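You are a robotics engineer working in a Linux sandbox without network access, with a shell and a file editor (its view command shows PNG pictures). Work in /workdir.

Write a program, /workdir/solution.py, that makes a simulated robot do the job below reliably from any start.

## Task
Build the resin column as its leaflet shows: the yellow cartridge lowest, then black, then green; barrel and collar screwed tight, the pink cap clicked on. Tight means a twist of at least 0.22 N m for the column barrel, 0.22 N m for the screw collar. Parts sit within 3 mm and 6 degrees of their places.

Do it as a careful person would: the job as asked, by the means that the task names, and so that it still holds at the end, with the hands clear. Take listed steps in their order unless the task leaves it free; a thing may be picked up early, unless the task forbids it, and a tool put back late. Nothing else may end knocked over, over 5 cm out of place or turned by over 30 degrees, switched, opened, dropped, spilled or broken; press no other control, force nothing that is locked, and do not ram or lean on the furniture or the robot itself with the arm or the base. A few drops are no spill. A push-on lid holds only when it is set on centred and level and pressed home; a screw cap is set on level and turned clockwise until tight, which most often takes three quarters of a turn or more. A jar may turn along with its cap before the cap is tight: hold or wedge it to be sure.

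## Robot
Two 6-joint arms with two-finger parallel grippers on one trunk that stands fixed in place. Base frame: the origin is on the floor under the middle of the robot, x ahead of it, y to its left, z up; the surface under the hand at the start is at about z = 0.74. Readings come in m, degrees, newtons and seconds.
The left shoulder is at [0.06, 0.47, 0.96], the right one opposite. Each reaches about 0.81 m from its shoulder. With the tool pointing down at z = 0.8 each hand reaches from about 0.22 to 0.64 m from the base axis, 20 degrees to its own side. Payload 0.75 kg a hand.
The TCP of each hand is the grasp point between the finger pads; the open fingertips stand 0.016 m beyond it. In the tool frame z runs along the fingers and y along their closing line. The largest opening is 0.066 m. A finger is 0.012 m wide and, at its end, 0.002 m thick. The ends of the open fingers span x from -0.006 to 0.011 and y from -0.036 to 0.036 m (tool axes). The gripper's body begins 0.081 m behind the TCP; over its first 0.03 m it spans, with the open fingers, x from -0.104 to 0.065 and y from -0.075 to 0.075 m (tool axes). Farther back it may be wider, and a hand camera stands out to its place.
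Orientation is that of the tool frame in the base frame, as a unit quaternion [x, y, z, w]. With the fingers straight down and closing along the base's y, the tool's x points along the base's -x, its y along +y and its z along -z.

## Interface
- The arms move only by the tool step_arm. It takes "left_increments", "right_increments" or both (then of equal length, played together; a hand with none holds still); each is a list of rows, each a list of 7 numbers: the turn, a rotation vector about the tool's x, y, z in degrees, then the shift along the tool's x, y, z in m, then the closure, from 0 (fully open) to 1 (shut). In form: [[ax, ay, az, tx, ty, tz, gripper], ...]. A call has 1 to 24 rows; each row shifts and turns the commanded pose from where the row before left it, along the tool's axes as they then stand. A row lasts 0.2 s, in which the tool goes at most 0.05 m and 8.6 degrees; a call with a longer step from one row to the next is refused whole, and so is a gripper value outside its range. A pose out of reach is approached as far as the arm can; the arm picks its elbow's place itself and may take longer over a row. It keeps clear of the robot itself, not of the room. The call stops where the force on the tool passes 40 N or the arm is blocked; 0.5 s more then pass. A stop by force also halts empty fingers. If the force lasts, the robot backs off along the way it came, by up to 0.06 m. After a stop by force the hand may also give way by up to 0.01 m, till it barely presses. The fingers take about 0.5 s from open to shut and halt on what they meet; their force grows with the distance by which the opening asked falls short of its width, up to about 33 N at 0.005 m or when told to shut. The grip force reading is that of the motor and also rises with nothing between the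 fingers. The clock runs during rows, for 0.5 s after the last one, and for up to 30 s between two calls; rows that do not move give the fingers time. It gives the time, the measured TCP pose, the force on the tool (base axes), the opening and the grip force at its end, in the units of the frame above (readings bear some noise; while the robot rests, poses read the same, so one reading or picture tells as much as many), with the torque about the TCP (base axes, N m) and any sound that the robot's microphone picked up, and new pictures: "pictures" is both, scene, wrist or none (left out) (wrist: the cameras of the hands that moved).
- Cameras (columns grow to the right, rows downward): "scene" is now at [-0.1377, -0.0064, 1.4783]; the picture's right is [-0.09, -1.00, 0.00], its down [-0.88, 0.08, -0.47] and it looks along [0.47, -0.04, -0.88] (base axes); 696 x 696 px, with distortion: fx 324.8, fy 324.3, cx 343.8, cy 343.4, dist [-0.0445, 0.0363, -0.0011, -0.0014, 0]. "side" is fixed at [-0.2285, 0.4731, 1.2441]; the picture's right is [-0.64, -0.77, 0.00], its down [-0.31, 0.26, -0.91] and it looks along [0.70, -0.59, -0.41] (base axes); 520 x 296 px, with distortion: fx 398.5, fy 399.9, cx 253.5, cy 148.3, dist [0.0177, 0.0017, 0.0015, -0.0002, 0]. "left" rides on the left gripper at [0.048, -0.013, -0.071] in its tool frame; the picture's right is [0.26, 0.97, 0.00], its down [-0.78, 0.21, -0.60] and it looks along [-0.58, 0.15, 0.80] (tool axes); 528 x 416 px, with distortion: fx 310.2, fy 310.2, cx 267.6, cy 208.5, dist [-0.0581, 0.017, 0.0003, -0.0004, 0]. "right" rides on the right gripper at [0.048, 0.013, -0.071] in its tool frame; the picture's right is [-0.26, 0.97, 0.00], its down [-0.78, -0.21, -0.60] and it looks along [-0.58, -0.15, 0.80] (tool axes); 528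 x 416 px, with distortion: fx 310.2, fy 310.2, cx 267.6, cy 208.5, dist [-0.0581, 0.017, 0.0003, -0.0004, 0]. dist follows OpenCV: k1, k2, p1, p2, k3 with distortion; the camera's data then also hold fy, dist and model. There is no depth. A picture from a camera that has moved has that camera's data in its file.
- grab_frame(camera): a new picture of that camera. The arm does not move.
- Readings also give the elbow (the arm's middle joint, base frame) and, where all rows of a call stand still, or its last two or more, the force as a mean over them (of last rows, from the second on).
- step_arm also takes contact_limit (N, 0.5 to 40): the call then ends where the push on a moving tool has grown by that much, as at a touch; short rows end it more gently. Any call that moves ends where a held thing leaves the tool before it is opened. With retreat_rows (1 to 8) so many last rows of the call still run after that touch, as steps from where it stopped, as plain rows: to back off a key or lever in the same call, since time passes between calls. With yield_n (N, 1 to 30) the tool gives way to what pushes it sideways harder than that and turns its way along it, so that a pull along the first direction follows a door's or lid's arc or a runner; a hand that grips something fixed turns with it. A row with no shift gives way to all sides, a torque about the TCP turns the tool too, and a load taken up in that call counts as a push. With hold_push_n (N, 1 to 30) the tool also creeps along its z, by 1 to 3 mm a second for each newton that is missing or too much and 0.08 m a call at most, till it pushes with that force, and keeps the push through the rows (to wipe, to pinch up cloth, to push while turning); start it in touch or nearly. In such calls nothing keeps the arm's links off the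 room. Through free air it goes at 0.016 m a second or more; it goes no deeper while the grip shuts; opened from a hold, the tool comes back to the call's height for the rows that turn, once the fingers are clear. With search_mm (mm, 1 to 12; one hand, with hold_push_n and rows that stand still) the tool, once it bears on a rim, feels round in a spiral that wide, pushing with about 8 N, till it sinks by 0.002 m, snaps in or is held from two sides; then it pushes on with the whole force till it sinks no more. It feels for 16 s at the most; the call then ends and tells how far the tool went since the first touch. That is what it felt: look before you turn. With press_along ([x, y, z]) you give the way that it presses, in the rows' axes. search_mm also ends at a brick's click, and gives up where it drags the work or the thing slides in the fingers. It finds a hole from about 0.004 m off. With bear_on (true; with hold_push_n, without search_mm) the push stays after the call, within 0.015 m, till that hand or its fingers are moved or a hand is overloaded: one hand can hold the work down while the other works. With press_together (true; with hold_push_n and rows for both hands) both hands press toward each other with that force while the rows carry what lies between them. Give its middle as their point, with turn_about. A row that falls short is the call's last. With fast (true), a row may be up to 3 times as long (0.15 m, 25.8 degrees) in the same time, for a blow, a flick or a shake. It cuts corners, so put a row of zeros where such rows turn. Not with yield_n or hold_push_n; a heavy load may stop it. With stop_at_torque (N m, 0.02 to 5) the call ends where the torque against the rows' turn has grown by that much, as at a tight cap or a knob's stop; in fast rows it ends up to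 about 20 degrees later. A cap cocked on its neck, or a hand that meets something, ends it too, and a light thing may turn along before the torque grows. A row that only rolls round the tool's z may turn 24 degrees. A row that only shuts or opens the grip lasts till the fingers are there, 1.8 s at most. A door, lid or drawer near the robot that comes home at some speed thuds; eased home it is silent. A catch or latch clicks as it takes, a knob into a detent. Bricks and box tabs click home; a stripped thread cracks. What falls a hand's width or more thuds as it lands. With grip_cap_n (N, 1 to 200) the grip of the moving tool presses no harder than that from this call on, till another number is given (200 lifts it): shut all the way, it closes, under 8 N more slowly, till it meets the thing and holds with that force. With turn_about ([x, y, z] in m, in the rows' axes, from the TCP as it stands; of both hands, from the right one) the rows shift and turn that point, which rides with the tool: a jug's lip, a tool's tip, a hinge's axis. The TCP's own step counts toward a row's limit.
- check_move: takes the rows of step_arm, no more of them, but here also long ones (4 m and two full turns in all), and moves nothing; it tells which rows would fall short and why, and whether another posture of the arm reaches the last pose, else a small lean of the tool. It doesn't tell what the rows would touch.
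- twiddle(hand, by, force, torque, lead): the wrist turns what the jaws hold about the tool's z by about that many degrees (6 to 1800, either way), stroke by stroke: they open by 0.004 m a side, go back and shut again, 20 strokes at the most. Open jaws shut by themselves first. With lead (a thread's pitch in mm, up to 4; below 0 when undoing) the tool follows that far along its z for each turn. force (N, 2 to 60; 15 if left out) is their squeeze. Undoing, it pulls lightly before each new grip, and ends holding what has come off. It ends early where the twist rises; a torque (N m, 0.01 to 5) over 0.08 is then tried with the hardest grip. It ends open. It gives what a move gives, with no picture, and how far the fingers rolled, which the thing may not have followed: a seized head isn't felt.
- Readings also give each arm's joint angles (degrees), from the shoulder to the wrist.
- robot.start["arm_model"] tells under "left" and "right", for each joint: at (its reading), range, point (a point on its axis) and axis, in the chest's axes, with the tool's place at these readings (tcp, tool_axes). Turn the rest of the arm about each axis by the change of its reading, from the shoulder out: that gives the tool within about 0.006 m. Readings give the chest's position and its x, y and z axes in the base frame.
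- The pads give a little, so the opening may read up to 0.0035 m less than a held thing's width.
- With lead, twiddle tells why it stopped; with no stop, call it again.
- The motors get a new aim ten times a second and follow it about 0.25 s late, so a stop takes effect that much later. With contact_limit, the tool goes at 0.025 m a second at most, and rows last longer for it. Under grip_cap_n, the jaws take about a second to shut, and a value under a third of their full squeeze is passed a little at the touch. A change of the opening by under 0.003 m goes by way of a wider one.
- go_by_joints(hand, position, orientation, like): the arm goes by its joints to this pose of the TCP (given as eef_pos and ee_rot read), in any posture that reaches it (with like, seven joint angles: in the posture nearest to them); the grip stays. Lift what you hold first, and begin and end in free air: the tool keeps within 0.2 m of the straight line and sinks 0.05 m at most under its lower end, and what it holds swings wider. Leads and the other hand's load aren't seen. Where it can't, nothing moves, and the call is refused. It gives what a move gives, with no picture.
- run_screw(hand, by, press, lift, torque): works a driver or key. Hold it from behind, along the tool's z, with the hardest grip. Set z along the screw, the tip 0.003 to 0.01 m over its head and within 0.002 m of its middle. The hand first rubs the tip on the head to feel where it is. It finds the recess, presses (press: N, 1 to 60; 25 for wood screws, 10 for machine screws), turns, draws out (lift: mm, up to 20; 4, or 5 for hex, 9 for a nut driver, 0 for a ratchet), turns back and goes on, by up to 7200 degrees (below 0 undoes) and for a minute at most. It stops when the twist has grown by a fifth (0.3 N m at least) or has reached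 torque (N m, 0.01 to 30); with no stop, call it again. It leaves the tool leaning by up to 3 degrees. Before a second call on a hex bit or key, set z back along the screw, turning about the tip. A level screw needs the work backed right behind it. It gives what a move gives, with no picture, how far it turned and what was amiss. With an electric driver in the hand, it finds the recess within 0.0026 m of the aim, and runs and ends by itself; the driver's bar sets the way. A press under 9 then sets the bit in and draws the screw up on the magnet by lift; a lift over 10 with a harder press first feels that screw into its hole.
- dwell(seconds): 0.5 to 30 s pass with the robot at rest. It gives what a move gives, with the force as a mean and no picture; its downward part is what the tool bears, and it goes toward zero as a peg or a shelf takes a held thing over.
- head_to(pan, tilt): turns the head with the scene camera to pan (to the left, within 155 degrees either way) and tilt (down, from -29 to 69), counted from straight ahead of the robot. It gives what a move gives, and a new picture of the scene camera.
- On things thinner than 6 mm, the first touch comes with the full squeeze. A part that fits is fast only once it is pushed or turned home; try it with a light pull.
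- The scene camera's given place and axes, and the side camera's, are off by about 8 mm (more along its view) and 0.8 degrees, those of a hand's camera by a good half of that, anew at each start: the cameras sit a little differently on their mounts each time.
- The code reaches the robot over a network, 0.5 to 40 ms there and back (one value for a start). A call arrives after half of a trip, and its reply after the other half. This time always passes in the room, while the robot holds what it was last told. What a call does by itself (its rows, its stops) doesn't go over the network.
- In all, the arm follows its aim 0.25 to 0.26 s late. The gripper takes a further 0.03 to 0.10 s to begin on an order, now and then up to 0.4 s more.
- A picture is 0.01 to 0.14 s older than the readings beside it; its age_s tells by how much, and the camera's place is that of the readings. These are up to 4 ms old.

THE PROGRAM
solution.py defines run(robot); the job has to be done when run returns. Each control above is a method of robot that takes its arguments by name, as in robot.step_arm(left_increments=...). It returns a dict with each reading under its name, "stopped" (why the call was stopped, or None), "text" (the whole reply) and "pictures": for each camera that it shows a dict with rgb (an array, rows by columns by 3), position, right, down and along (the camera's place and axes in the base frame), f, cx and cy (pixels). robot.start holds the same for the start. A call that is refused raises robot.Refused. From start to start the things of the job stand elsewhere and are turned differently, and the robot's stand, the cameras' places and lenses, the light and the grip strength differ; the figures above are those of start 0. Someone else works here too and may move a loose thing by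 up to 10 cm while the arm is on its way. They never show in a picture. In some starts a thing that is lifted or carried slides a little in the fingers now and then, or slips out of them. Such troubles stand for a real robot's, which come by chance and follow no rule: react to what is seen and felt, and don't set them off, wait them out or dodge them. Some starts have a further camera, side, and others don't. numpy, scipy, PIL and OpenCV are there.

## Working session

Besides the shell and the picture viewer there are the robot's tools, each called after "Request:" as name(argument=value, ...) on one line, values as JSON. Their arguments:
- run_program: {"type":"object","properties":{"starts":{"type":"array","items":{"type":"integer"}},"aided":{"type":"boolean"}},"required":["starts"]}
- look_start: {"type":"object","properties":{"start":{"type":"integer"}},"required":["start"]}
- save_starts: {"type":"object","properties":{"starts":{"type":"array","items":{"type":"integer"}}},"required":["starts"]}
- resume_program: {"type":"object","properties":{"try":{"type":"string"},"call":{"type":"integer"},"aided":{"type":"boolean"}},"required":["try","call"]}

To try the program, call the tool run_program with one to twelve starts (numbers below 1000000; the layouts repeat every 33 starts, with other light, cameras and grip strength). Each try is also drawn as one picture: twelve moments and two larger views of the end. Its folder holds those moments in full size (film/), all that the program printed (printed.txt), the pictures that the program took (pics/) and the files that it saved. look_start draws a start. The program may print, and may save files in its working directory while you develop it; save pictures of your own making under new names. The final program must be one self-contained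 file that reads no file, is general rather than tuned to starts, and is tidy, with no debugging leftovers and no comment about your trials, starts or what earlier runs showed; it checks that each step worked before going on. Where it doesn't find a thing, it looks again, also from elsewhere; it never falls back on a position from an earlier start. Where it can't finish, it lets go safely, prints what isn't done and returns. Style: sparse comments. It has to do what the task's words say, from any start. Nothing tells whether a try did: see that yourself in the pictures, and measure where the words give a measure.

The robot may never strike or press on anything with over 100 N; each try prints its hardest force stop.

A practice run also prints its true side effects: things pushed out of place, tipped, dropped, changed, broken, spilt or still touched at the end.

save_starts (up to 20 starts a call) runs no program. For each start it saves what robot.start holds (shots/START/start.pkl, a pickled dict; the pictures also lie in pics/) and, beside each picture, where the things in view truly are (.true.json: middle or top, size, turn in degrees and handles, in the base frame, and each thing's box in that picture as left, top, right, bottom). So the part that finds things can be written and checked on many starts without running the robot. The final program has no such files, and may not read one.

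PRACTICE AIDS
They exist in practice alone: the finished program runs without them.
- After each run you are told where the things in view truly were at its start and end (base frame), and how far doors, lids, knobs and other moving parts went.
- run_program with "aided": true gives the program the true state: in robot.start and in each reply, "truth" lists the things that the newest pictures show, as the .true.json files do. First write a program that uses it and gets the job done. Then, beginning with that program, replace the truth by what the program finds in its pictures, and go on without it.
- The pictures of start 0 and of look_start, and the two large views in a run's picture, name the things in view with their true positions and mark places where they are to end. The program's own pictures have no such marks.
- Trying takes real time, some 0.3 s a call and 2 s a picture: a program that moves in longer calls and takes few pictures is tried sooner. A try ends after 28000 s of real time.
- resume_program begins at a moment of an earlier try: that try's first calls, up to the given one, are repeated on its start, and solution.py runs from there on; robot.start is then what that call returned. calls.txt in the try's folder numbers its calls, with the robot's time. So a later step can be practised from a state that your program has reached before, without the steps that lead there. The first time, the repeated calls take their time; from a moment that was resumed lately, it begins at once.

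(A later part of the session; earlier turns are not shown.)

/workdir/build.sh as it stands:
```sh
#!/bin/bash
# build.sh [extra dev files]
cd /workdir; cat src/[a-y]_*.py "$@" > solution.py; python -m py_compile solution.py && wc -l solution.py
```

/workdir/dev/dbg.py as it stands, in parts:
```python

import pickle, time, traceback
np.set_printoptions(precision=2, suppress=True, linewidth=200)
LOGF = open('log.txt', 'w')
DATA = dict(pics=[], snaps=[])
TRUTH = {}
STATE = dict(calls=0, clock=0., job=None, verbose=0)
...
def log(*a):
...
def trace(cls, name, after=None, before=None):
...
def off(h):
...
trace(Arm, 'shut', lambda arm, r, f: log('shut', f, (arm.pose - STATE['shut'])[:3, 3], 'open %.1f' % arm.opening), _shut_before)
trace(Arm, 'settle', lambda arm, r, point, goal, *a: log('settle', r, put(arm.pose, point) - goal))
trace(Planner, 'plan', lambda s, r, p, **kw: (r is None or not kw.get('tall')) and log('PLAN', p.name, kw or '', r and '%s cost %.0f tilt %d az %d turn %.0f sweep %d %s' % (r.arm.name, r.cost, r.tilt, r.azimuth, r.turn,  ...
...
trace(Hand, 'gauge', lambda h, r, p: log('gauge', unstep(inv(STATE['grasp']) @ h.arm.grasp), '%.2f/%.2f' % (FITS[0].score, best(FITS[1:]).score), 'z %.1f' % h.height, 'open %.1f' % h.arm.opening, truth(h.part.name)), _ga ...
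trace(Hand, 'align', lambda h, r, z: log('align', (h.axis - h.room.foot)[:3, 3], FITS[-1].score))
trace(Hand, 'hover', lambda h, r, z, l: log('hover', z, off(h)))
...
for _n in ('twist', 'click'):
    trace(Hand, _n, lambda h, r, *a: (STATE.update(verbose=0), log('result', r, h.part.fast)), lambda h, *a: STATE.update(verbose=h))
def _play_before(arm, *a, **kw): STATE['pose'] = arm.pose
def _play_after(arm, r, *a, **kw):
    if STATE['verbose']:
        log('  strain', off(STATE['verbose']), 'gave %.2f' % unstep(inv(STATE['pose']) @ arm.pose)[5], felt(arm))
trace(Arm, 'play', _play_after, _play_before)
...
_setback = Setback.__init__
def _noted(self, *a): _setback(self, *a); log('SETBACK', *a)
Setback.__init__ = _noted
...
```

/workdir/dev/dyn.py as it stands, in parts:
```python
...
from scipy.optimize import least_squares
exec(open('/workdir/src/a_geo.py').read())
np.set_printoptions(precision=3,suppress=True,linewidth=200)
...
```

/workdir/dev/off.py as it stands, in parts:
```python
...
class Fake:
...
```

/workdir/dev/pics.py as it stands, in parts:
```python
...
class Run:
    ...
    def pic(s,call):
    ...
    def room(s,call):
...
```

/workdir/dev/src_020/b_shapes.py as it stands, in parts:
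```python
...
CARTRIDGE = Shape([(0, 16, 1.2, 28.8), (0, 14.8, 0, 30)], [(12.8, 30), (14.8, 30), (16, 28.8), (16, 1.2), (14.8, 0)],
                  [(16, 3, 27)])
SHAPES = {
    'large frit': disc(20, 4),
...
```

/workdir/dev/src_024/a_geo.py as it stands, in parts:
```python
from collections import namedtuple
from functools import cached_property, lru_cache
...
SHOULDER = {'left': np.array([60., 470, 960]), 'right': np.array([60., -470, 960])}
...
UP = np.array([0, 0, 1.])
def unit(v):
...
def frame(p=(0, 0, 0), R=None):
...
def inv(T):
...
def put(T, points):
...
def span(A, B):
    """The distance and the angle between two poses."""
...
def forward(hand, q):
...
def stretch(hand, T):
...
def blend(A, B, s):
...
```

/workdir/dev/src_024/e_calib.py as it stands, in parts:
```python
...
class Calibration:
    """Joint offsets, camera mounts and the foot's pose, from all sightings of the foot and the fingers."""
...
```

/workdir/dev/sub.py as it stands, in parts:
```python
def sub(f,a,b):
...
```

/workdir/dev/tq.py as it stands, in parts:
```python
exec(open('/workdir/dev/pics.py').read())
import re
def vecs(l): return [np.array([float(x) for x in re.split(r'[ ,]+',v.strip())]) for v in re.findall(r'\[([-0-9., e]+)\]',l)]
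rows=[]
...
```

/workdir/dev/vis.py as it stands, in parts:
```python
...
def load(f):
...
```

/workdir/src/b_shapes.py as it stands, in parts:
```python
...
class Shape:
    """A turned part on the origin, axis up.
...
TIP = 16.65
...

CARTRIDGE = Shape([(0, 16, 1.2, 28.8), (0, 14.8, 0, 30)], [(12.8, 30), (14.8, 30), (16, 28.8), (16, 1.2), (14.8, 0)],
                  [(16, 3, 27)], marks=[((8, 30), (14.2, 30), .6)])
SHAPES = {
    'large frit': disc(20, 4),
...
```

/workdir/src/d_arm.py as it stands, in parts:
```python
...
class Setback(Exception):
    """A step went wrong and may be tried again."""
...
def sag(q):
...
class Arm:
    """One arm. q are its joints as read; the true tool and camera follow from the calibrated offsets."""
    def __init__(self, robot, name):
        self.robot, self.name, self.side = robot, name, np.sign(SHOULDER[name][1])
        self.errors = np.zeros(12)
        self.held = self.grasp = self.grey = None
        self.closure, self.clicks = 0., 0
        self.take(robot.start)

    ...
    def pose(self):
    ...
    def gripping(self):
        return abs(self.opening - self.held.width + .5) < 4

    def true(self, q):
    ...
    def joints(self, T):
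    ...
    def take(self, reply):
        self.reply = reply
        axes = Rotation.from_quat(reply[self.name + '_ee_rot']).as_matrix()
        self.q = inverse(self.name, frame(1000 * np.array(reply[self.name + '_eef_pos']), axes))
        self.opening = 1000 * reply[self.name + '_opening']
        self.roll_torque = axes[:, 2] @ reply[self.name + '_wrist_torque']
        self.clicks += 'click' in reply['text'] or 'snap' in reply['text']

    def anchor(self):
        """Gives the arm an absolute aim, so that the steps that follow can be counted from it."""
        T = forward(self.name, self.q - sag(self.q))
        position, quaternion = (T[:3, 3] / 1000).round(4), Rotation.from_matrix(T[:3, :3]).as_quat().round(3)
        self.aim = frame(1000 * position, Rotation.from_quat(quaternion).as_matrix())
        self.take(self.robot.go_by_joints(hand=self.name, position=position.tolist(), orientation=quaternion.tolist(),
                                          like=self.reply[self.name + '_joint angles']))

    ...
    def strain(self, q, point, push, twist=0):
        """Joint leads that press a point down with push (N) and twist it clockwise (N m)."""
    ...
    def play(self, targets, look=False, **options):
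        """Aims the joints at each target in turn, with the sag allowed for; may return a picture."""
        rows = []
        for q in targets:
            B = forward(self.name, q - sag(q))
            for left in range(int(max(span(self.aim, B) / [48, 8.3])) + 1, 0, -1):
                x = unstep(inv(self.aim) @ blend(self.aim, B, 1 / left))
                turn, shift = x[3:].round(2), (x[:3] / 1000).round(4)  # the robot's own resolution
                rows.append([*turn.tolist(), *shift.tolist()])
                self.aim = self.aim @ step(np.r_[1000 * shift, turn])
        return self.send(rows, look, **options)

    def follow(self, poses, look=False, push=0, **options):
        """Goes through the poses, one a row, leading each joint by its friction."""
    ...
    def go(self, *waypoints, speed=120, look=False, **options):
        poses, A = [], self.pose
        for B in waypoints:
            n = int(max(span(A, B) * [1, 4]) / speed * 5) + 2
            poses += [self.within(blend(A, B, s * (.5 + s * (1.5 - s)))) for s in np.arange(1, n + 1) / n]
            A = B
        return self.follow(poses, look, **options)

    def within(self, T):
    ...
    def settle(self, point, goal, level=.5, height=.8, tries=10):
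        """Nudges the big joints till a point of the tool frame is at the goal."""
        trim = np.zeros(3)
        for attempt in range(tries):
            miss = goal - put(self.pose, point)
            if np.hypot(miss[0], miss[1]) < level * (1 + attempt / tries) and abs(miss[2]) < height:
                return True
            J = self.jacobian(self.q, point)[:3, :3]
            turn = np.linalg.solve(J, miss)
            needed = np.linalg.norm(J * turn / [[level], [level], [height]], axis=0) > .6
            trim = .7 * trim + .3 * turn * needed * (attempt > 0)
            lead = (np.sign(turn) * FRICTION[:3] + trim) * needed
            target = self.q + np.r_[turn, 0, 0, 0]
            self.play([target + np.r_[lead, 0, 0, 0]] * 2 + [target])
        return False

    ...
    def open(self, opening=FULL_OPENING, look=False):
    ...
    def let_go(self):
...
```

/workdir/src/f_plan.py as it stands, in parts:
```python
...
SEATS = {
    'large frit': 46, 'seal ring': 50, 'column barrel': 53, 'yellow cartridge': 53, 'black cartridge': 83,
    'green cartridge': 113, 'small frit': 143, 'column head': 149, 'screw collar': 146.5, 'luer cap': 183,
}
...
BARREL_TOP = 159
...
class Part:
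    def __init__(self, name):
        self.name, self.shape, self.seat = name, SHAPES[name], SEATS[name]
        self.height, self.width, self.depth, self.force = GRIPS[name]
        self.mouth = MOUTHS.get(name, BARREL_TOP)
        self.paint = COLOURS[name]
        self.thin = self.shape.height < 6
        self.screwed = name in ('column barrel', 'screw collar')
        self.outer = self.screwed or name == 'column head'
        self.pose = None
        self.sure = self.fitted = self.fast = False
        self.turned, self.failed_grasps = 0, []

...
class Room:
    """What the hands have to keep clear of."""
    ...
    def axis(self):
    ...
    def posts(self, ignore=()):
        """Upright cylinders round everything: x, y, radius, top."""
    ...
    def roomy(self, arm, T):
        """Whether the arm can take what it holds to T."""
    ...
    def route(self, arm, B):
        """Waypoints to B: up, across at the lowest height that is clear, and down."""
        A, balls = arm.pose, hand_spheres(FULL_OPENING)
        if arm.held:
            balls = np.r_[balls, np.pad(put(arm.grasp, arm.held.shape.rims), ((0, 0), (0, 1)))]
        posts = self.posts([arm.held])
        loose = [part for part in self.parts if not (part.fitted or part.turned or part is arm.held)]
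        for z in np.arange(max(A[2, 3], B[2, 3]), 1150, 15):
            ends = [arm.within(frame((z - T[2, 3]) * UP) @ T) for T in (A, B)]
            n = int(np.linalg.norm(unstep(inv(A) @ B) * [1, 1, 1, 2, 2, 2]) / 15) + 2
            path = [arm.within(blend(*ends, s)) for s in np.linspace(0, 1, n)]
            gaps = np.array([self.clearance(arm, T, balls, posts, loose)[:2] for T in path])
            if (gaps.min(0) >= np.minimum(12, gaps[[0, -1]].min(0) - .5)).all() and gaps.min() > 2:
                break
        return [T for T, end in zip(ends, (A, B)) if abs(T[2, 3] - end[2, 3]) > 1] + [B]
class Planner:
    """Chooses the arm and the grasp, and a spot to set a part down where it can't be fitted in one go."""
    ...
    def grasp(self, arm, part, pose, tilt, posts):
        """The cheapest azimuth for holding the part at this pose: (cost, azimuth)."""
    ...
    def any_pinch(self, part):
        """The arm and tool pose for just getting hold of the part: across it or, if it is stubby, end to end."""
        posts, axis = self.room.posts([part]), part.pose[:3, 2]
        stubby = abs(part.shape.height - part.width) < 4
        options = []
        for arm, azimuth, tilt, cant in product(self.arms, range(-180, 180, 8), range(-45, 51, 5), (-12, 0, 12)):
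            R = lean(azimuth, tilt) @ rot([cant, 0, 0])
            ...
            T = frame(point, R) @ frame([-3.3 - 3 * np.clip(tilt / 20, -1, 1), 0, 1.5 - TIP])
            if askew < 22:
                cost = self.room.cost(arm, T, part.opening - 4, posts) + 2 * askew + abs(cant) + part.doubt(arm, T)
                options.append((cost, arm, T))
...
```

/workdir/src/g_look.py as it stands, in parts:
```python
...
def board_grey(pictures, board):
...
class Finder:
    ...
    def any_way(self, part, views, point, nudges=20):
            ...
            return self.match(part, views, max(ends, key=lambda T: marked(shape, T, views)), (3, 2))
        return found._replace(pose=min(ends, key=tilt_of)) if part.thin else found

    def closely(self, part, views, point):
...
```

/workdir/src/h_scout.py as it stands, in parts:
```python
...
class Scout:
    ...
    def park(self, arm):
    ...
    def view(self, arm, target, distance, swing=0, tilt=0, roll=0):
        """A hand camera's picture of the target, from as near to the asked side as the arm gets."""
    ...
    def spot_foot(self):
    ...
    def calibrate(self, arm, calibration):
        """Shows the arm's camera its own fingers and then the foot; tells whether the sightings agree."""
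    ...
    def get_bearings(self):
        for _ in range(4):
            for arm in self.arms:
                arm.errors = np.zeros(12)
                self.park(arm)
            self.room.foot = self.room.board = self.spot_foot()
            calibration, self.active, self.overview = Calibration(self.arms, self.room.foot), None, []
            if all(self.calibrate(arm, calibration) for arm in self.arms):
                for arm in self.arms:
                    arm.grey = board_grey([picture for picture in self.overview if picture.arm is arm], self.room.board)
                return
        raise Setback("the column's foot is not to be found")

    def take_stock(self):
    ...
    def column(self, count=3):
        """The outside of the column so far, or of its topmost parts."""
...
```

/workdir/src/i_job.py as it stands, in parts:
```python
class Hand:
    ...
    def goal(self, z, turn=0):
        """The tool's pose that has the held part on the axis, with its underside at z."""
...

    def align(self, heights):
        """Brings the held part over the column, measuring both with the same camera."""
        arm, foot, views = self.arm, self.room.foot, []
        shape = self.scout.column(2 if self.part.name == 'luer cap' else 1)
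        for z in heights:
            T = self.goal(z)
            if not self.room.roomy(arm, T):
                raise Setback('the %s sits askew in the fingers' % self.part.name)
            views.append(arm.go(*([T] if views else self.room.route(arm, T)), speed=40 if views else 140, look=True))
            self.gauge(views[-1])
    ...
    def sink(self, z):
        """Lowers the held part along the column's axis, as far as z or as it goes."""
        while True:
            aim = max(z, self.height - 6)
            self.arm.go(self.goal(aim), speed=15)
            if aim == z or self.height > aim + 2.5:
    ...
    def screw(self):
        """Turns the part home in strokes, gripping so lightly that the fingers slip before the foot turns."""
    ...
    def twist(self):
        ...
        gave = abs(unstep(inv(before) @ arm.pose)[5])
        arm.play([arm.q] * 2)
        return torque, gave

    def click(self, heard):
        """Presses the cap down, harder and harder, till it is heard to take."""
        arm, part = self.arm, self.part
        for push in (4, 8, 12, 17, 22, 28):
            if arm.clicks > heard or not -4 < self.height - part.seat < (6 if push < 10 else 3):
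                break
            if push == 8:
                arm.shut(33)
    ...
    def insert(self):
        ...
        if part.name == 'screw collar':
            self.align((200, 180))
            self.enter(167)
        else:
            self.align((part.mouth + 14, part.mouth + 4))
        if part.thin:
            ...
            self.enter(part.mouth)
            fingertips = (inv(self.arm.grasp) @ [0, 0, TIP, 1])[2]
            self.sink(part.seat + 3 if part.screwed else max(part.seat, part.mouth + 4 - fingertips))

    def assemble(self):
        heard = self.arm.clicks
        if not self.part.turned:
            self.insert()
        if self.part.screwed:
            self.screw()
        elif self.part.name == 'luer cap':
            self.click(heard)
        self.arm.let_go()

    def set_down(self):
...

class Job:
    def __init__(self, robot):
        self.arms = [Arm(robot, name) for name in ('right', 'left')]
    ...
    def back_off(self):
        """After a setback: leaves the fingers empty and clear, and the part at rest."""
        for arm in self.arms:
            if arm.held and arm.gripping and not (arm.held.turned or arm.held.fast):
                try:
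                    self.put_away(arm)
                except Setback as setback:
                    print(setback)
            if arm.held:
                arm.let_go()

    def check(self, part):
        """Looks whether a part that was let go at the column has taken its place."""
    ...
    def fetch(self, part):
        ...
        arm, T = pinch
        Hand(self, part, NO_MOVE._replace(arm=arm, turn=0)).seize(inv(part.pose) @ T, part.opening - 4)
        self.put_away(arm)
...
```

```bash
cd /workdir && cp -r src dev/src_027 && cat > /tmp/e.py <<'E'
exec(open('/workdir/dev/sub.py').read())
sub('d_arm.py','''        self.closure, self.clicks = 0., 0
''','''        self.closure, self.latched = 0., False
''')
sub('d_arm.py','''        self.clicks += 'click' in reply['text'] or 'snap' in reply['text']
''','''        for sound in re.findall(r'\\b(snap|click|pop)\\b', reply['text']):
            self.latched = sound != 'pop'
''')
sub('a_geo.py','from collections','import re\nfrom collections')
sub('d_arm.py','''        return abs(self.opening - self.held.width + .5) < 4
''','''        return -4.5 < self.opening - self.held.width < (10 if self.held.stubby else 3.5)
''')
sub('d_arm.py','''        rows = []
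        for q in targets:
''','''        rows, self.target = [], targets[-1]
        for q in targets:
''')
sub('d_arm.py','''        T = forward(self.name, self.q - sag(self.q))
''','''        T, self.target = forward(self.name, self.q - sag(self.q)), self.q
''')
sub('d_arm.py','''            poses += [self.within(blend(A, B, s * (.5 + s * (1.5 - s)))) for s in np.arange(1, n + 1) / n]
            A = B
        return self.follow(poses, look, **options)
''','''            poses += self.way(A, B, [s * (.5 + s * (1.5 - s)) for s in np.arange(1, n + 1) / n])
            A = B
        picture = self.follow(poses, look, **options)
        if (span(self.pose, poses[-1]) > [25, 12]).any():
            self.anchor()
            raise Setback('the %s arm falls short' % self.name)
        return picture

    def way(self, A, B, shares):
        """Poses on the straight line from A to B, turning the way round that the wrist can."""
        a, b = self.joints(A), self.joints(B)
        return [self.within(frame(blend(A, B, s)[:3, 3], self.true(a + s * (b - a))[:3, :3])) for s in shares]
''')
sub('d_arm.py','''            n = int(max(span(A, B) * [1, 4]) / speed * 5) + 2
''','''            n = int(max(*span(A, B) * [1, 4], 4 * abs(self.joints(A) - self.joints(B))[5]) / speed * 5) + 2
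''')
sub('d_arm.py','''            target = self.q + np.r_[turn, 0, 0, 0]
''','''            target = np.r_[self.q[:3] + turn, self.target[3:]]
''')
sub('f_plan.py','''            path = [arm.within(blend(*ends, s)) for s in np.linspace(0, 1, n)]
''','''            path = arm.way(*ends, np.linspace(0, 1, n))
''')
sub('f_plan.py','''        self.thin = self.shape.height < 6
''','''        self.thin, self.stubby = self.shape.height < 6, abs(self.shape.height - self.width) < 4
''')
sub('f_plan.py','''        posts, axis = self.room.posts([part]), part.pose[:3, 2]
        stubby = abs(part.shape.height - part.width) < 4
        options = []
''','''        posts, axis, stubby, options = self.room.posts([part]), part.pose[:3, 2], part.stubby, []
''')
sub('f_plan.py','''            if askew < 22:
                cost = self.room.cost(arm, T, part.opening - 4, posts)''','''            if askew < 22 + 10 * stubby:
                cost = self.room.cost(arm, T, part.opening - 2, posts)''')
sub('i_job.py','part.opening - 4)','part.opening - 2)')
sub('i_job.py','''    def align(self, heights):
        """Brings the held part over the column, measuring both with the same camera."""
        arm, foot, views = self.arm, self.room.foot, []
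        shape = self.scout.column(2 if self.part.name == 'luer cap' else 1)
        for z in heights:
            T = self.goal(z)
            if not self.room.roomy(arm, T):
                raise Setback('the %s sits askew in the fingers' % self.part.name)
''','''    def vantage(self, z):
        """The goal at this height, drawn back till the camera has the column's mouth in view."""
        for back in range(0, 100, 10):
            T = frame(-back * self.axis[:3, 0]) @ self.goal(z)
            _, down, depth = put(inv(T @ self.arm.mount) @ self.axis, self.part.mouth * UP)
            if down / depth > -.65:
                break
        return T

    def align(self, high, low):
        """Brings the held part over the column, measuring both with the same camera."""
        arm, foot, views = self.arm, self.room.foot, []
        shape = self.scout.column(2 if self.part.name == 'luer cap' else 1)
        if not all(self.room.roomy(arm, self.goal(z)) for z in (high, low)):
            raise Setback('the %s sits askew in the fingers' % self.part.name)
        for _ in range(2):
            T = self.goal(low) if views else self.vantage(high)
''')
sub('i_job.py','self.align((200, 180))','self.align(200, 180)')
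sub('i_job.py','self.align((part.mouth + 14, part.mouth + 4))','self.align(part.mouth + 14, part.mouth + 4)')
sub('i_job.py','''        while True:
            aim = max(z, self.height - 6)
''','''        while self.height > z + 1:
            aim = max(z, self.height - 6)
''')
sub('i_job.py','''    def click(self, heard):
        """Presses the cap down, harder and harder, till it is heard to take."""
        arm, part = self.arm, self.part
        for push in (4, 8, 12, 17, 22, 28):
            if arm.clicks > heard or not -4 < self.height - part.seat < (6 if push < 10 else 3):
                break
''','''    def click(self):
        """Presses the cap down, harder and harder, till it is heard to take."""
        arm, part = self.arm, self.part
        for push in (4, 8, 12, 17, 22, 28):
            if arm.latched or not -4 < self.height - part.seat < (6 if push < 10 else 3):
                break
''')
sub('i_job.py','''        arm.play([arm.q] * 2)
        part.fast = arm.clicks > heard
        if not part.fast:
            raise Setback('the cap does not click')
''','''        if not arm.latched:
            raise Setback('the cap does not click')
        arm.play([arm.q + arm.strain(arm.q, arm.grasp[:3, 3], 5)] * 2)
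        arm.let_go()
        part.fast = arm.latched
''')
sub('i_job.py','''            fingertips = (inv(self.arm.grasp) @ [0, 0, TIP, 1])[2]
            self.sink(part.seat + 3 if part.screwed else max(part.seat, part.mouth + 4 - fingertips))

    def assemble(self):
        heard = self.arm.clicks
        if not self.part.turned:
            self.insert()
        if self.part.screwed:
            self.screw()
        elif self.part.name == 'luer cap':
            self.click(heard)
        self.arm.let_go()
''','''            fingertips = put(inv(self.arm.grasp), TIP * UP)[2]
            self.sink(part.seat + 3 if part.screwed else max(part.seat, BARREL_TOP + 4 - fingertips))

    def assemble(self):
        self.arm.latched = False
        if not self.part.turned:
            self.insert()
        if self.part.name == 'luer cap':
            return self.click()
        if self.part.screwed:
            self.screw()
        self.arm.let_go()
''')
sub('i_job.py','''        for arm in self.arms:
            arm.anchor()
        self.scout.get_bearings()
        self.scout.take_stock()
        self.assemble()
''','''        for arm in self.arms:
            arm.anchor()
        for stage in (self.scout.get_bearings, self.scout.take_stock):
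            persist(stage)
        self.assemble()
''')
sub('i_job.py','''class Job:
''','''def persist(action, tries=4):
    for _ in range(tries - 1):
        try:
            return action()
        except Setback as setback:
            print(setback)
    return action()


class Job:
''')
sub('h_scout.py','''        for _ in range(4):
            for arm in self.arms:
                arm.errors = np.zeros(12)
                self.park(arm)
            self.room.foot = self.room.board = self.spot_foot()
            calibration, self.active, self.overview = Calibration(self.arms, self.room.foot), None, []
            if all(self.calibrate(arm, calibration) for arm in self.arms):
                for arm in self.arms:
                    arm.grey = board_grey([picture for picture in self.overview if picture.arm is arm], self.room.board)
                return
        raise Setback("the column's foot is not to be found")
''','''        for arm in self.arms:
            arm.errors = np.zeros(12)
            self.park(arm)
        self.room.foot = self.room.board = self.spot_foot()
        calibration, self.active, self.overview = Calibration(self.arms, self.room.foot), None, []
        if not all(self.calibrate(arm, calibration) for arm in self.arms):
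            raise Setback("the column's foot is not to be found")
        for arm in self.arms:
            arm.grey = board_grey([picture for picture in self.overview if picture.arm is arm], self.room.board)
''')
sub('b_shapes.py',''',
                  [(16, 3, 27)], marks=[((8, 30), (14.2, 30), .6)])''',''',
                  [(16, 3, 27)])''')
sub('g_look.py','''        return found._replace(pose=min(ends, key=tilt_of)) if part.thin else found
''','''        if part.thin or shape is CARTRIDGE:
            outward = unit(point - self.room.foot[:3, 3])  # a part that has toppled off the board points away from it
            return found._replace(pose=max(ends, key=lambda T: T[:3, 2] @ (3 * UP + outward)))
        return found
''')
E
cat dev/sub.py; python /tmp/e.py; grep -n "lid\b" src/g_look.py
```

```text
def sub(f,a,b):
    f='/workdir/src/'+f if '/' not in f else f
    s=open(f).read(); assert s.count(a)==1,(f,a,s.count(a)); open(f,'w').write(s.replace(a,b))
71:    lid = (points[:, 2] == part.shape.height) & (part.shape is CARTRIDGE)
78:        match = np.where(lid, picture.painted(uv[None], 'white')[0], picture.painted(uv[None], part.paint)[0])
79:        sums += [[match[ok & kind].sum(), (ok & kind).sum()] for kind in (~lid, lid)]
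```

```bash
cd /workdir && cat > /tmp/e.py <<'E'
exec(open('/workdir/dev/sub.py').read())
sub('g_look.py',"lid = (points[:, 2] == part.shape.height) & (part.shape is CARTRIDGE)","lid = np.isin(points[:, 2], (0, part.shape.height)) & (part.shape is CARTRIDGE)")
sub('b_shapes.py','''CARTRIDGE = Shape([(0, 16, 1.2, 28.8), (0, 14.8, 0, 30)], [(12.8, 30), (14.8, 30), (16, 28.8), (16, 1.2), (14.8, 0)],
                  [(16, 3, 27)])''','''CARTRIDGE = Shape([(0, 16, 1.2, 28.8), (0, 14.8, 0, 30)],
                  [(12.8, 30), (14.8, 30), (16, 28.8), (16, 1.2), (14.8, 0), (12.8, 0)], [(16, 3, 27)])''')
d='/workdir/dev/dbg.py'
sub(d,"DATA = dict(pics=[], snaps=[])","DATA = dict(pics=[], plays=[])")
sub(d,"trace(Hand, 'align', lambda h, r, z:","trace(Hand, 'align', lambda h, r, *z:")
sub(d,'''def _play_before(arm, *a, **kw): STATE['pose'] = arm.pose
def _play_after(arm, r, *a, **kw):
''','''def _play_before(arm, *a, **kw): STATE['pose'], STATE['q'] = arm.pose, arm.q
def _play_after(arm, r, targets, *a, **kw):
    DATA['plays'].append(dict(call=STATE['calls'], arm=arm.name, q0=STATE['q'], q1=arm.q, targets=np.array(targets[-4:]), n=len(targets), held=arm.held and arm.held.name,
                              by=sys._getframe(2).f_code.co_name, joints=arm.reply[arm.name + '_joint angles']))
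''')
sub(d,"import pickle, time, traceback","import pickle, sys, time, traceback")
sub(d,"    if STATE['verbose']:\n","    if STATE['verbose'] and arm.held:\n")
sub(d,"def _noted(self, *a): _setback(self, *a); log('SETBACK', *a)","def _noted(self, *a): _setback(self, *a); STATE['verbose'] = 0; log('SETBACK', *a)")
sub(d,"trace(Arm, 'settle', lambda arm, r, point, goal, *a: log('settle', r, put(arm.pose, point) - goal))","trace(Arm, 'settle', lambda arm, r, point, goal, *a: log('settle', r, STATE['calls'] - STATE['settle'], put(arm.pose, point) - goal), lambda *a: STATE.update(settle=STATE['calls']))")
sub(d,"log('result', r, h.part.fast)","log('result', r and np.round(r, 2), h.part.fast)")
E
python /tmp/e.py; cat dev/plantest.py | head -50; cat dev/plan2.py | head -70
```

```text
exec(open('/workdir/dev/off.py').read())
TN = {'yellow cartridge': 'resin cartridge', 'black cartridge': 'carbon cartridge', 'green cartridge': 'guard cartridge'}
def load_truth(s):
    T={}
    for f in glob.glob(f'/workdir/shots/{s}/pics/*.true.json'):
        d=json.load(open(f))
        for t in (d if isinstance(d,list) else d.get('things',d)): T[t['name']]=t
    return T
if __name__=='__main__':
  for s in map(int,sys.argv[1:]):
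    T=load_truth(s); st=pickle.load(open(f'/workdir/shots/{s}/start.pkl','rb'))
    arms=[Arm(Fake(st),n) for n in SHOULDER]; parts=[Part(n) for n in SEATS]
    c=np.array(T['column foot']['centre'])*1000; room=Room(parts,frame([c[0],c[1],748])); pl=Planner(arms,room)
    for p in parts:
        t=T[TN.get(p.name,p.name)]; c=np.array(t['centre'])*1000
        R=rot([0,0,180])@rot([0,t['tilt'],0]) if t['tilt']<80 else rot([0,0,t['yaw']])@rot([0,90,0])
        p.pose=levelled(frame(c,R)@upright(-p.shape.height/2))
    room.rails=np.array([[*p.centre[:2],25] for p in parts if p.thin])
    out=[]; t0=time.time()
    for i,p in enumerate(parts):
        if i==2:
            for l in parts[3:]:
                if pl.plan(l,tall=True) is None:
                    m=pl.plan(l,aside=True); out.append('ASIDE-'+l.name[:3]+(':NONE' if m is None else ''))
                    if m: l.pose=m.spot
        for k in range(4):
            m=pl.plan(p)
            if m is None: out.append(p.name[:3]+':NONE'); break
            out.append('%s:%s%d/%.0f%s'%(p.name.split()[-1 if 'col' in p.name[:3] else 0][:3],m.arm.name[0],m.tilt,m.cost,'' if m.spot is None else '>>')+('s%d'%m.sweep if m.sweep else ''))
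            if m.spot is None: break
            p.pose=m.spot
        p.pose=room.foot@upright(p.seat); p.fitted=True
    print(s,' '.join(out),'%.0fs'%(time.time()-t0),flush=True)
exec(open('/workdir/dev/plantest.py').read().split("if __name__")[0])
def world(s,flip=0,dyaw=0):
    T=load_truth(s); st=pickle.load(open(f'/workdir/shots/{s}/start.pkl','rb'))
    arms=[Arm(Fake(st),n) for n in SHOULDER]; parts=[Part(n) for n in SEATS]
    c=np.array(T['column foot']['centre'])*1000; room=Room(parts,frame([c[0],c[1],748])); pl=Planner(arms,room)
    for p in parts:
        t=T[TN.get(p.name,p.name)]; c=np.array(t['centre'])*1000
        R=rot([0,0,180*(c[0]<450)])@rot([0,t['tilt'],0]) if t['tilt']<80 else rot([0,0,t['yaw']+90+180*flip+dyaw])@rot([0,90,0])
        P=frame(c,R)@upright(-p.shape.height/2); rims=put(P,p.shape.rims)
        p.pose=frame(max(0,(room.floor(rims,-4)-rims[:,2]).max())*UP)@levelled(P); p.sure=True
    room.rails=np.array([[*p.centre[:2],25] for p in parts if p.thin])
    return room,pl
def fetch(room,pl,p,out):
    r=pl.any_pinch(p)
    if r is None: out.append('NOPINCH'); return False
    arm,A=r; T=p.pose; lowest=np.r_[put(T,p.shape.middle)[:2],put(T,p.shape.rims)[:,2].min()]; posts=room.posts([p])
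    opts=[frame(spot,rot([0,0,t]))@frame(-lowest) for spot in pl.spots(posts) for t in range(-60,61,20)]
    cs=[room.cost(arm,frame(UP)@M@A,p.opening,posts) for M in opts]; M=opts[np.argmin(cs)]
    p.pose=levelled(M@T); out.append('fetch%s(%.0f,%.0f)'%(arm.name[0],room.cost(arm,A,p.opening-4,posts),min(cs))); return True
def solve(room,pl,p,out):
    for k in range(6):
        m=pl.plan(p)
        if m is None:
            if not fetch(room,pl,p,out): return False
            continue
        out.append('%s%d/%.0f%s'%(m.arm.name[0],m.tilt,m.cost,'' if m.spot is None else '>>'))
        if m.spot is None: return True
        p.pose=m.spot
    out.append('LOOP'); return False
def clear(room,pl,l,out):
    for _ in range(3):
        if pl.plan(l,tall=True): return
        m=pl.plan(l,aside=True); out.append('ASIDE')
        if m: l.pose=m.spot
        elif not fetch(room,pl,l,out): return
if __name__=='__main__':
  for s in map(int,sys.argv[1:]):
    for flip,dyaw in ((0,0),(1,0),(0,45),(0,90),(1,90),(1,45))[:1 if s==10 else 6]:
        room,pl=world(s,flip,dyaw); out=[]; t0=time.time(); cap=room.parts[-1]
        for p in room.parts[:2]: p.pose=room.foot@upright(p.seat); p.fitted=True
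        clear(room,pl,cap,out)
        for p in room.parts[:-1]: p.pose=room.foot@upright(p.seat); p.fitted=True
        print(s,flip,dyaw,solve(room,pl,cap,out),*out,'%.0fs'%(time.time()-t0),flush=True)
```

```bash
cd /workdir && cat > /tmp/t.py <<'E'
exec(open('/workdir/dev/plan2.py').read().split("if __name__")[0])
R=pickle.load(open('/workdir/data/027_start20/data.pkl','rb'))['pics']
for call in (101,112,425):
    m=[p for p in R if p['call']>call][0]
    st=pickle.load(open(f'/workdir/shots/20/start.pkl','rb'))
    arms=[Arm(Fake(st),n) for n in SHOULDER]; parts=[Part(n) for n in SEATS]
    for a in arms: a.errors=[p for p in R if p['arm']==a.name][-1]['errors']
    for p in parts: p.pose,p.sure,p.fitted=m['parts'][p.name]
    parts[-1].pose=[p['parts']['luer cap'][0] for p in R if p['call']<=call and p['parts']['luer cap'][0] is not None][-1]
    room=Room(parts,m['foot']); room.board=m['board']; pl=Planner(arms,room)
    t0=time.time(); r=pl.any_pinch(parts[-1])
    print(call, parts[-1].centre, r and (r[0].name, r[1][:3,2], r[1][:3,1], room.cost(r[0],r[1],27,room.posts([parts[-1]]))), time.time()-t0)
E
python /tmp/t.py; python dev/mkresume.py 027_start25 451 && ./build.sh dev/dbg.py dev/state.py
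```

```text
1818 solution.pyTraceback (most recent call last):
  File "/tmp/t.py", line 1, in <module>
    exec(open('/workdir/dev/plan2.py').read().split("if __name__")[0])
    ~~~~^^^^^^^^^^^^^^^^^^^^^^^^^^^^^^^^^^^^^^^^^^^^^^^^^^^^^^^^^^^^^^
  File "<string>", line 1
    exec(open('/workdir/dev/plantest.py').read().split("
                                                       ^
SyntaxError: unterminated string literal (detected at line 1)
```

Request:
resume_program(try="027_start25", call=451, aided=true)

```text
start 25: the program ran to its end; ended at 1122 s after 43 calls; force stops 1, the hardest at 53 N; side effects: none; picture: runs/028_start25/film.png
truly, at the start (base frame, m): large frit middle [0.42, 0.185, 0.76], turned -90.0 degrees; seal ring middle [0.42, -0.045, 0.76], turned -90.0 degrees; resin cartridge middle [0.586, -0.11, 0.763], turned -95.0 degrees; carbon cartridge middle [0.316, 0.152, 0.755], turned -88.0 degrees; guard cartridge middle [0.338, -0.06, 0.755], turned 61.0 degrees; small frit middle [0.42, 0.27, 0.761], turned -90.0 degrees; column head middle [0.371, 0.242, 0.77], turned 91.0 degrees; column barrel middle [0.575, 0.237, 0.802], turned 21.0 degrees; screw collar middle [0.339, 0.055, 0.755], turned -69.0 degrees; luer cap middle [0.413, -0.173, 0.756], turned 98.0 degrees; column foot middle [0.52, 0.07, 0.777], turned -90.0 degrees; column kit board middle [0.49, 0.07, 0.749], turned -90.0 degrees
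truly, at the end (base frame, m): large frit middle [0.523, 0.067, 0.796], turned -45.0 degrees; seal ring middle [0.523, 0.067, 0.8], turned -75.0 degrees; resin cartridge middle [0.523, 0.068, 0.816], turned -30.0 degrees; carbon cartridge middle [0.523, 0.068, 0.846], turned -5.0 degrees; guard cartridge middle [0.523, 0.067, 0.876], turned 80.0 degrees; small frit middle [0.523, 0.068, 0.893], turned -179.0 degrees; column head middle [0.523, 0.068, 0.918], turned 147.0 degrees; column barrel middle [0.523, 0.068, 0.854], turned 37.0 degrees; screw collar middle [0.523, 0.068, 0.905], turned 29.0 degrees; luer cap middle [0.523, 0.068, 0.939], turned -142.0 degrees; folded scrub top middle [0.509, -0.374, 0.769], turned -89.0 degrees; folded scrub top middle [0.526, -0.369, 0.749], turned -91.0 degrees; blue scrub top middle [0.521, 0.535, 0.758]
the right arm falls short
The column is built.
```

```bash
cd /workdir && cut -c1-200 runs/028_start25/log.txt | head -60; sed -i '1s/.*/_s=open("\/workdir\/dev\/plan2.py").read(); exec(_s[:_s.rindex("if __name__")])/' /tmp/t.py; python /tmp/t.py
```

```text
[2 1037] PLAN luer cap  right cost 84 tilt 45 az -75 turn 50 sweep 0 none
[6 1048] SETBACK the right arm falls short
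[8 1056] column [-0.01 -1.06  0.25 -0.   -0.    0.06] [522.09  71.96 748.07] T[523, 68, 777] t0 z[748, 806] y-91.0 @8
[8 1056] PLAN luer cap  right cost 84 tilt 45 az -75 turn 50 sweep 0 none
[10 1064] seen luer cap 0.65 [ 413.4 -171.1  755.9] tilt 0.1 [ 0.21 -0.84 -0.2 ] T[414, -173, 756] t0 z[748, 764] y98.0 @10
[11 1066] seen luer cap 0.65 [ 413.3 -170.8  756.1] tilt 0.2 [-0.08  0.2   0.27] T[414, -173, 756] t0 z[748, 764] y98.0 @11
[17 1074] settle True 5 [0.98 0.82 0.03]
[18 1076] shut 15 [0.1 0.1 0.2] open 12.0
[19 1078] gauge [ 0.18 -0.18 -0.1  -0.16 -0.17 -0.  ] 0.69/0.72 z 23.0 open 12.0 T[414, -173, 779] t1 z[771, 787] y94.0 @19
[21 1087] gauge [ 0.6  -0.05 -0.25 -0.04  0.15 -0.  ] 0.65/0.66 z 210.3 open 12.0 T[522, 69, 966] t1 z[957, 974] y-141.0 @21
[22 1089] gauge [ 0.39 -0.03 -0.19  0.16  0.3   0.  ] 0.69/0.71 z 195.8 open 12.0 T[523, 70, 951] t1 z[943, 960] y-141.0 @22
[22 1089] align [ 0.66 -0.74  0.26] 0.57
[30 1099] settle True 7 [ 0.5  -0.26  0.01]
[31 1100] gauge [ 0.15  0.05 -0.06  0.18  0.11  0.  ] 0.64/0.65 z 192.4 open 12.0 T[524, 67, 948] t0 z[940, 956] y-141.0 @31
[31 1100] hover 192.5 [  0.56  -0.21 192.45   0.15   0.09]
[32 1101] gauge [ 0.13 -0.06 -0.04 -0.01  0.05  0.  ] 0.66/0.67 z 190.6 open 12.0 T[523, 67, 946] t0 z[938, 954] y-141.0 @32
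[33 1105] gauge [-0.39 -0.04  0.07 -0.05  0.03 -0.  ] 0.63/0.62 z 184.9 open 12.0 T[523, 67, 941] t0 z[933, 949] y-141.0 @33
[33 1105] entered 191 [ -0.55  -0.38 184.88   0.15   0.19]
[34 1106] sunk 183 [  0.5    0.25 184.64   0.03  -0.15] F[0.8, 0.5, 1.9] M[-0.02, -0.1, 0.01] roll -0.07 open 12.0
[35 1108]   strain [  0.54   0.18 184.47  -0.11  -0.21] gave -0.06 F[6.6, 7.8, 7.3] M[-0.1, 0.09, 0.0] roll 0.00 open 12.0
[36 1109] shut 33 [0. 0. 0.] open 11.8
[37 1110]   strain [  0.46   0.13 184.29  -0.16  -0.35] gave 0.02 F[2.7, 3.5, 9.3] M[0.13, -0.15, -0.05] roll 0.02 open 11.8
[38 1111]    REPLY heard: snap
[38 1111]   strain [  0.26  -0.17 183.59  -0.16  -0.35] gave -0.00 F[-4.6, -6.0, 10.1] M[0.19, -0.31, -0.01] roll -0.07 open 11.8
[39 1112]   strain [  0.31  -0.14 183.58  -0.07  -0.38] gave -0.08 F[-1.9, -2.2, 5.6] M[0.07, -0.19, -0.02] roll -0.06 open 11.8
[39 1112] let go luer cap
[41 1116] result None True
[42 1118] column [-0.24 -1.47  0.13 -0.01 -0.    0.17] [522.09  71.96 748.07] T[523, 68, 777] t0 z[748, 806] y-91.0 @42
[42 1118] inspect luer cap [  0.3   0.1 183. ] tilt 1.0 183:0.60 184:0.51 190:0.19 192:0.16 T[523, 68, 939] t0 z[931, 947] y-142.0 @42
[42 1118] place luer cap [522.1  72.  939.1] tilt 0.0 T[523, 68, 939] t0 z[931, 947] y-142.0 @42
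[43 1122] END 
   large frit T[523, 67, 796] t0 z[794, 798] y-45.0 @43 
   seal ring T[523, 67, 800] t0 z[798, 801] y-75.0 @43 
   column barrel T[523, 68, 854] t0 z[801, 907] y37.0 @43 
   yellow cartridge T[523, 68, 816] t0 z[801, 831] y-30.0 @43 
   black cartridge T[523, 68, 846] t0 z[831, 861] y-5.0 @43 
   green cartridge T[523, 67, 876] t0 z[861, 891] y80.0 @43 
   small frit T[523, 68, 893] t0 z[891, 895] y-179.0 @43 
   column head T[523, 68, 918] t0 z[897, 939] y147.0 @43 
   screw collar T[523, 68, 905] t0 z[895, 915] y29.0 @43 
   luer cap T[523, 68, 939] t0 z[931, 947] y-142.0 @43
101 [600.89  -2.14 747.49] ('left', array([ 0.37, -0.62, -0.69]), array([0.91, 0.38, 0.15]), np.float64(51.68359848665679)) 0.460923433303833
112 [600.89  -2.14 747.49] ('left', array([ 0.37, -0.62, -0.69]), array([0.91, 0.38, 0.15]), np.float64(51.68359848665679)) 0.47100043296813965
425 [600.93  -1.91 747.15] ('left', array([ 0.37, -0.62, -0.69]), array([0.91, 0.38, 0.15]), np.float64(49.61560834843631)) 0.47556567192077637
```

```bash
cd /workdir && cat > /tmp/t.py <<'E'
exec(open('/workdir/dev/off.py').read())
D=pickle.load(open('/workdir/runs/028_start25/data.pkl','rb'))
for p in D['plays'][:32]:
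    if p['by']=='settle': print(p['call'],p['arm'],p['by'],'want',(p['targets'][-1]-p['q0'])[:3],'lead',(p['targets'][0]-p['targets'][-1])[:3],'got',p['q1']-p['q0'])
    else: print(p['call'],p['arm'],p['by'],p['n'],p['q0'],p['targets'][-1],p['q1'],p['joints'])
E
python /tmp/t.py; head -8 runs/028_start25/calls.txt; tail -45 runs/028_start25/calls.txt | head -12
```

```text
3 left follow 15 [-42.7   45.04  47.49   1.58  70.96  -1.95] [-15.48  -9.92 106.55   1.16  71.82  -0.34] [-15.98 -10.04 106.64   1.47  71.3   -0.8 ] [16.0, -21.2, 0.0, 117.8, -1.4, 71.4, 0.8]
5 right follow 23 [ 14.11 -10.88 106.79   0.28  74.12  -1.41] [ 56.74  70.84  42.23 -31.92  99.79 135.77] [ 56.47  62.23  43.57 -31.07 105.14 131.44] [56.5, 51.0, 0.0, 54.8, -31.0, 105.1, 131.4]
8 right follow 22 [ 56.41  62.18  43.51 -30.92 105.36 131.11] [49.67 50.12 38.56 -0.19 56.95  0.1 ] [49.74 50.51 38.6  -0.26 56.76  0.23] [49.7, 39.2, 0.0, 49.9, -0.2, 56.7, 0.2]
10 right follow 23 [49.74 50.51 38.6  -0.26 56.76  0.23] [ 56.74  70.84  42.23 -31.92  99.79 135.77] [ 56.91  70.6   42.67 -31.62  99.8  135.81] [56.9, 59.4, 0.0, 53.9, -31.6, 99.8, 135.8]
11 right follow 6 [ 56.91  70.6   42.67 -31.62  99.8  135.81] [ 55.21  69.97  48.16 -32.43  94.84 137.3 ] [ 55.11  70.56  47.86 -32.12  95.03 137.19] [55.1, 59.3, 0.0, 59.0, -32.1, 95.0, 137.1]
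12 right follow 8 [ 55.11  70.56  47.86 -32.12  95.03 137.19] [ 54.23  69.83  51.23 -32.92  91.99 138.15] [ 54.26  70.02  51.29 -32.65  91.86 138.17] [54.2, 58.8, 0.0, 62.5, -32.6, 91.9, 138.1]
13 right settle want [-0.14 -0.31  0.01] lead [-0.13 -0.7   0.  ] got [ 0.01 -0.08  0.13 -0.04 -0.03 -0.06]
14 right settle want [-0.13 -0.24 -0.08] lead [-0.17 -0.77  0.  ] got [-0.02 -0.19  0.15 -0.01  0.02 -0.03]
15 right settle want [-0.11 -0.04 -0.25] lead [-0.19  0.   -0.4 ] got [-0.16  0.01  0.02 -0.04 -0.05  0.05]
16 right settle want [ 0.07 -0.06 -0.21] lead [ 0.    0.   -0.44] got [-0.05  0.03 -0.84  0.13  0.59 -0.23]
17 right settle want [0.06 0.25 0.01] lead [0.   0.75 0.  ] got [ 0.06  0.3  -0.16 -0.11 -0.12 -0.  ]
19 right follow 7 [ 54.06  70.12  50.43 -32.6   92.38 137.93] [ 54.06  67.15  51.15 -32.66  94.27 136.7 ] [ 54.06  67.39  51.26 -32.57  94.34 136.5 ] [54.1, 56.2, 0.0, 62.4, -32.6, 94.4, 136.5]
21 right follow 30 [ 54.06  67.39  51.26 -32.57  94.34 136.5 ] [49.2  59.63 29.9  -0.02 46.43 -0.2 ] [49.22 59.1  29.91  0.06 46.81 -0.33] [49.2, 47.8, 0.0, 41.2, 0.1, 46.8, -0.4]
22 right follow 6 [49.22 59.1  29.91  0.06 46.81 -0.33] [49.08 59.39 32.24  0.13 44.18 -0.37] [49.2  59.41 32.12  0.19 44.07 -0.19] [49.2, 48.2, 0.0, 43.2, 0.1, 44.2, -0.2]
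23 right follow 5 [49.2  59.41 32.12  0.19 44.07 -0.19] [49.15 58.87 33.81 -0.1  42.84 -0.26] [49.23 59.37 33.28 -0.27 42.93 -0.18] [49.2, 48.1, 0.0, 44.5, -0.2, 43.0, -0.3]
24 right settle want [-0.04 -0.46  0.44] lead [-0.13 -0.7   0.33] got [-0.08 -0.16  0.41  0.19  0.1  -0.28]
25 right settle want [ 0.   -0.26 -0.07] lead [ 0.   -0.78 -0.35] got [-0.01  0.05 -0.16 -0.01 -0.19  0.05]
26 right settle want [ 0.01 -0.39  0.27] lead [ 0.   -0.87  0.4 ] got [-0.02 -0.2   0.45  0.11 -0.1  -0.13]
27 right settle want [ 0.   -0.23 -0.08] lead [ 0.   -0.89 -0.31] got [-0.02  0.08 -0.27  0.12  0.02 -0.12]
28 right settle want [-0.   -0.3   0.18] lead [ 0.   -0.92  0.4 ] got [-0.03 -0.21  0.67  0.09 -0.48  0.09]
29 right settle want [ 0.01 -0.29 -0.03] lead [ 0.   -0.94  0.  ] got [ 0.09 -0.05  0.01 -0.4   0.24  0.43]
30 right settle want [ 0.   -0.15 -0.27] lead [ 0.   -0.91 -0.38] got [-0.04  0.08 -0.8  -0.    0.5  -0.2 ]
32 right follow 5 [49.11 58.94 33.64 -0.16 42.99 -0.35] [49.19 58.77 34.6  -0.34 42.03 -0.17] [49.2  58.93 33.93 -0.32 42.85 -0.19] [49.2, 47.7, 0.0, 45.2, -0.4, 42.8, -0.2]
33 right follow 15 [49.2  58.93 33.93 -0.32 42.85 -0.19] [49.2  58.69 34.79 -0.34 41.88 -0.16] [49.19 58.9  35.18 -0.25 41.5  -0.22] [49.2, 47.8, 0.0, 46.2, -0.3, 41.8, -0.3]
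34 right follow 5 [49.19 58.9  35.18 -0.25 41.5  -0.22] [49.18 58.94 35.58 -0.27 40.81 -0.17] [49.12 58.99 35.23 -0.04 41.02 -0.33] [49.1, 47.7, 0.0, 46.5, -0.1, 40.9, -0.4]
35 right click 3 [49.12 58.99 35.23 -0.04 41.02 -0.33] [49.12 59.6  35.68 -0.04 41.24 -0.33] [49.12 58.87 35.55 -0.09 40.68 -0.36] [49.1, 47.7, 0.0, 46.6, -0.1, 40.8, -0.4]
37 right click 3 [49.12 58.87 35.55 -0.09 40.68 -0.36] [49.12 60.1  36.46 -0.08 41.1  -0.35] [49.11 58.72 35.92  0.02 40.31 -0.43] [49.1, 47.6, 0.0, 47.0, -0.1, 40.5, -0.4]
38 right click 3 [49.11 58.72 35.92  0.02 40.31 -0.43] [49.11 60.57 37.29  0.02 40.95 -0.41] [49.1  58.63 36.24  0.02 40.1  -0.43] [49.1, 47.5, 0.0, 47.3, 0.0, 40.3, -0.5]
39 right click 2 [49.1  58.63 36.24  0.02 40.1  -0.43] [49.1  59.4  36.8   0.02 40.36 -0.43] [49.02 58.67 36.14  0.41 40.18 -0.87] [49.0, 47.5, 0.0, 47.3, 0.4, 40.2, -0.9]
41 right follow 7 [49.04 58.7  36.03  0.36 40.3  -0.77] [49.04 58.38 29.94  0.34 46.71 -0.74] [49.02 58.7  29.64  0.46 46.88 -0.79] [49.0, 47.5, 0.0, 40.8, 0.5, 47.0, -0.9]
42 right follow 8 [49.02 58.7  29.64  0.46 46.88 -0.79] [49.67 50.12 38.56 -0.19 56.95  0.1 ] [49.69 50.5  38.39 -0.38 57.    0.32] [49.7, 39.3, 0.0, 49.6, -0.4, 57.1, 0.3]
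43 right follow 17 [49.69 50.5  38.39 -0.38 57.    0.32] [ 14.07  -9.99 106.57   0.26  74.03  -1.08] [ 13.82 -11.18 107.11   0.38  73.75  -1.37] [13.8, -22.4, 0.0, 118.3, 0.4, 73.9, -1.4]
1 0.8 s go_by_joints
2 1.5 s go_by_joints
3 4.5 s step_arm
4 6.6 s step_arm
5 7.7 s head_to
6 10.5 s step_arm
7 11.6 s step_arm
8 16.0 s step_arm
450 1033.6 s step_arm
451 1035.8 s step_arm
452 1036.5 s go_by_joints
453 1037.3 s go_by_joints
454 1041.0 s step_arm
455 1045.7 s step_arm
456 1047.7 s step_arm
457 1048.4 s go_by_joints
458 1053.8 s step_arm
459 1055.9 s step_arm
460 1061.4 s step_arm
461 1063.8 s step_arm
```

```bash
cd /workdir && cat > /tmp/t.py <<'E'
exec(open('/workdir/dev/pics.py').read())
R=Run('028_start25'); room=R.room(10); arm=R.pic(10).arm
arm.q=np.array([ 14.11,-10.88,106.79,0.28,74.12,-1.41]); B=arm.true(np.array([56.74,70.84,42.23,-31.92,99.79,135.77]))
arm.follow=lambda poses,*a,**k: [print(arm.joints(T),T[:3,3],stretch('right',T)) for T in poses]
arm.anchor=lambda:0
try: arm.go(*room.route(arm,B),speed=200)
except Setback: pass
S=pickle.load(open('/workdir/shots/0/start.pkl','rb'))
print(S['arm_model']['right']['range'])
E
python /tmp/t.py
```

```text
[ 17.88  -8.47 104.63  -1.96  75.64   5.82] [ 331.11 -387.99 1033.  ] 369.8169721571023
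[ 22.48  -5.13 101.59  -4.71  77.83  15.04] [ 335.57 -371.7  1033.  ] 382.3935285006579
[27.46 -0.94 97.69 -7.74 80.7  25.65] [ 340.91 -352.16 1033.  ] 398.17542137045723
[ 32.44   3.98  92.93 -10.89  84.23  37.09] [ 346.94 -330.12 1033.  ] 416.78463527175757
[ 37.16   9.49  87.35 -14.08  88.33  48.92] [ 353.47 -306.27 1033.  ] 437.68551025081445
[ 41.44  15.44  81.01 -17.26  92.9   60.75] [ 360.28 -281.35 1033.  ] 460.2066166134847
[ 45.19  21.67  73.95 -20.44  97.81  72.23] [ 367.2  -256.07 1033.  ] 483.5921009513346
[ 48.38  28.05  66.23 -23.64 102.92  83.02] [ 374.02 -231.14 1033.  ] 507.0553194160825
[ 51.    34.48  57.9  -26.88 108.12  92.77] [ 380.54 -207.3  1033.  ] 529.8133643337108
[ 53.1   40.92  48.97 -30.19 113.29 101.1 ] [ 386.58 -185.25 1033.  ] 551.0961065002332
[ 54.72  47.31  39.42 -33.61 118.37 107.62] [ 391.92 -165.72 1033.  ] 570.137666116294
[ 55.92  53.69  29.18 -37.24 123.31 111.86] [ 396.38 -149.43 1033.  ] 586.1644355878915
[ 56.74  59.99  18.35 -41.14 128.03 113.38] [ 399.54 -137.41 1033.  ] 598.0259290800769
[ 56.93  58.5   25.79 -39.09 123.42 117.69] [ 400.08 -136.59 1010.12] 590.4405688941811
[ 57.12  58.11  33.04 -37.26 117.97 122.24] [ 400.54 -135.87  977.16] 580.6738208382149
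[ 57.24  59.25  38.48 -35.8  112.61 126.34] [ 401.08 -135.03  938.14] 571.803932453816
[ 57.23  61.68  41.81 -34.57 107.84 129.83] [ 401.66 -134.14  897.1 ] 565.7421329167915
[ 57.1   64.89  43.15 -33.5  104.02 132.59] [ 402.21 -133.29  858.08] 563.1643991340195
[ 56.91  68.21  43.01 -32.58 101.33 134.57] [ 402.67 -132.58  825.12] 563.4341547962671
[ 56.74  70.84  42.23 -31.92  99.79 135.77] [ 402.99 -132.08  802.24] 564.9386237398539
[[-175.0, 175.0], [-104.0, 70.0], [0.0, 0.0], [2.0, 178.0], [-175.0, 175.0], [-105.0, 126.0], [-175.0, 175.0]]
```

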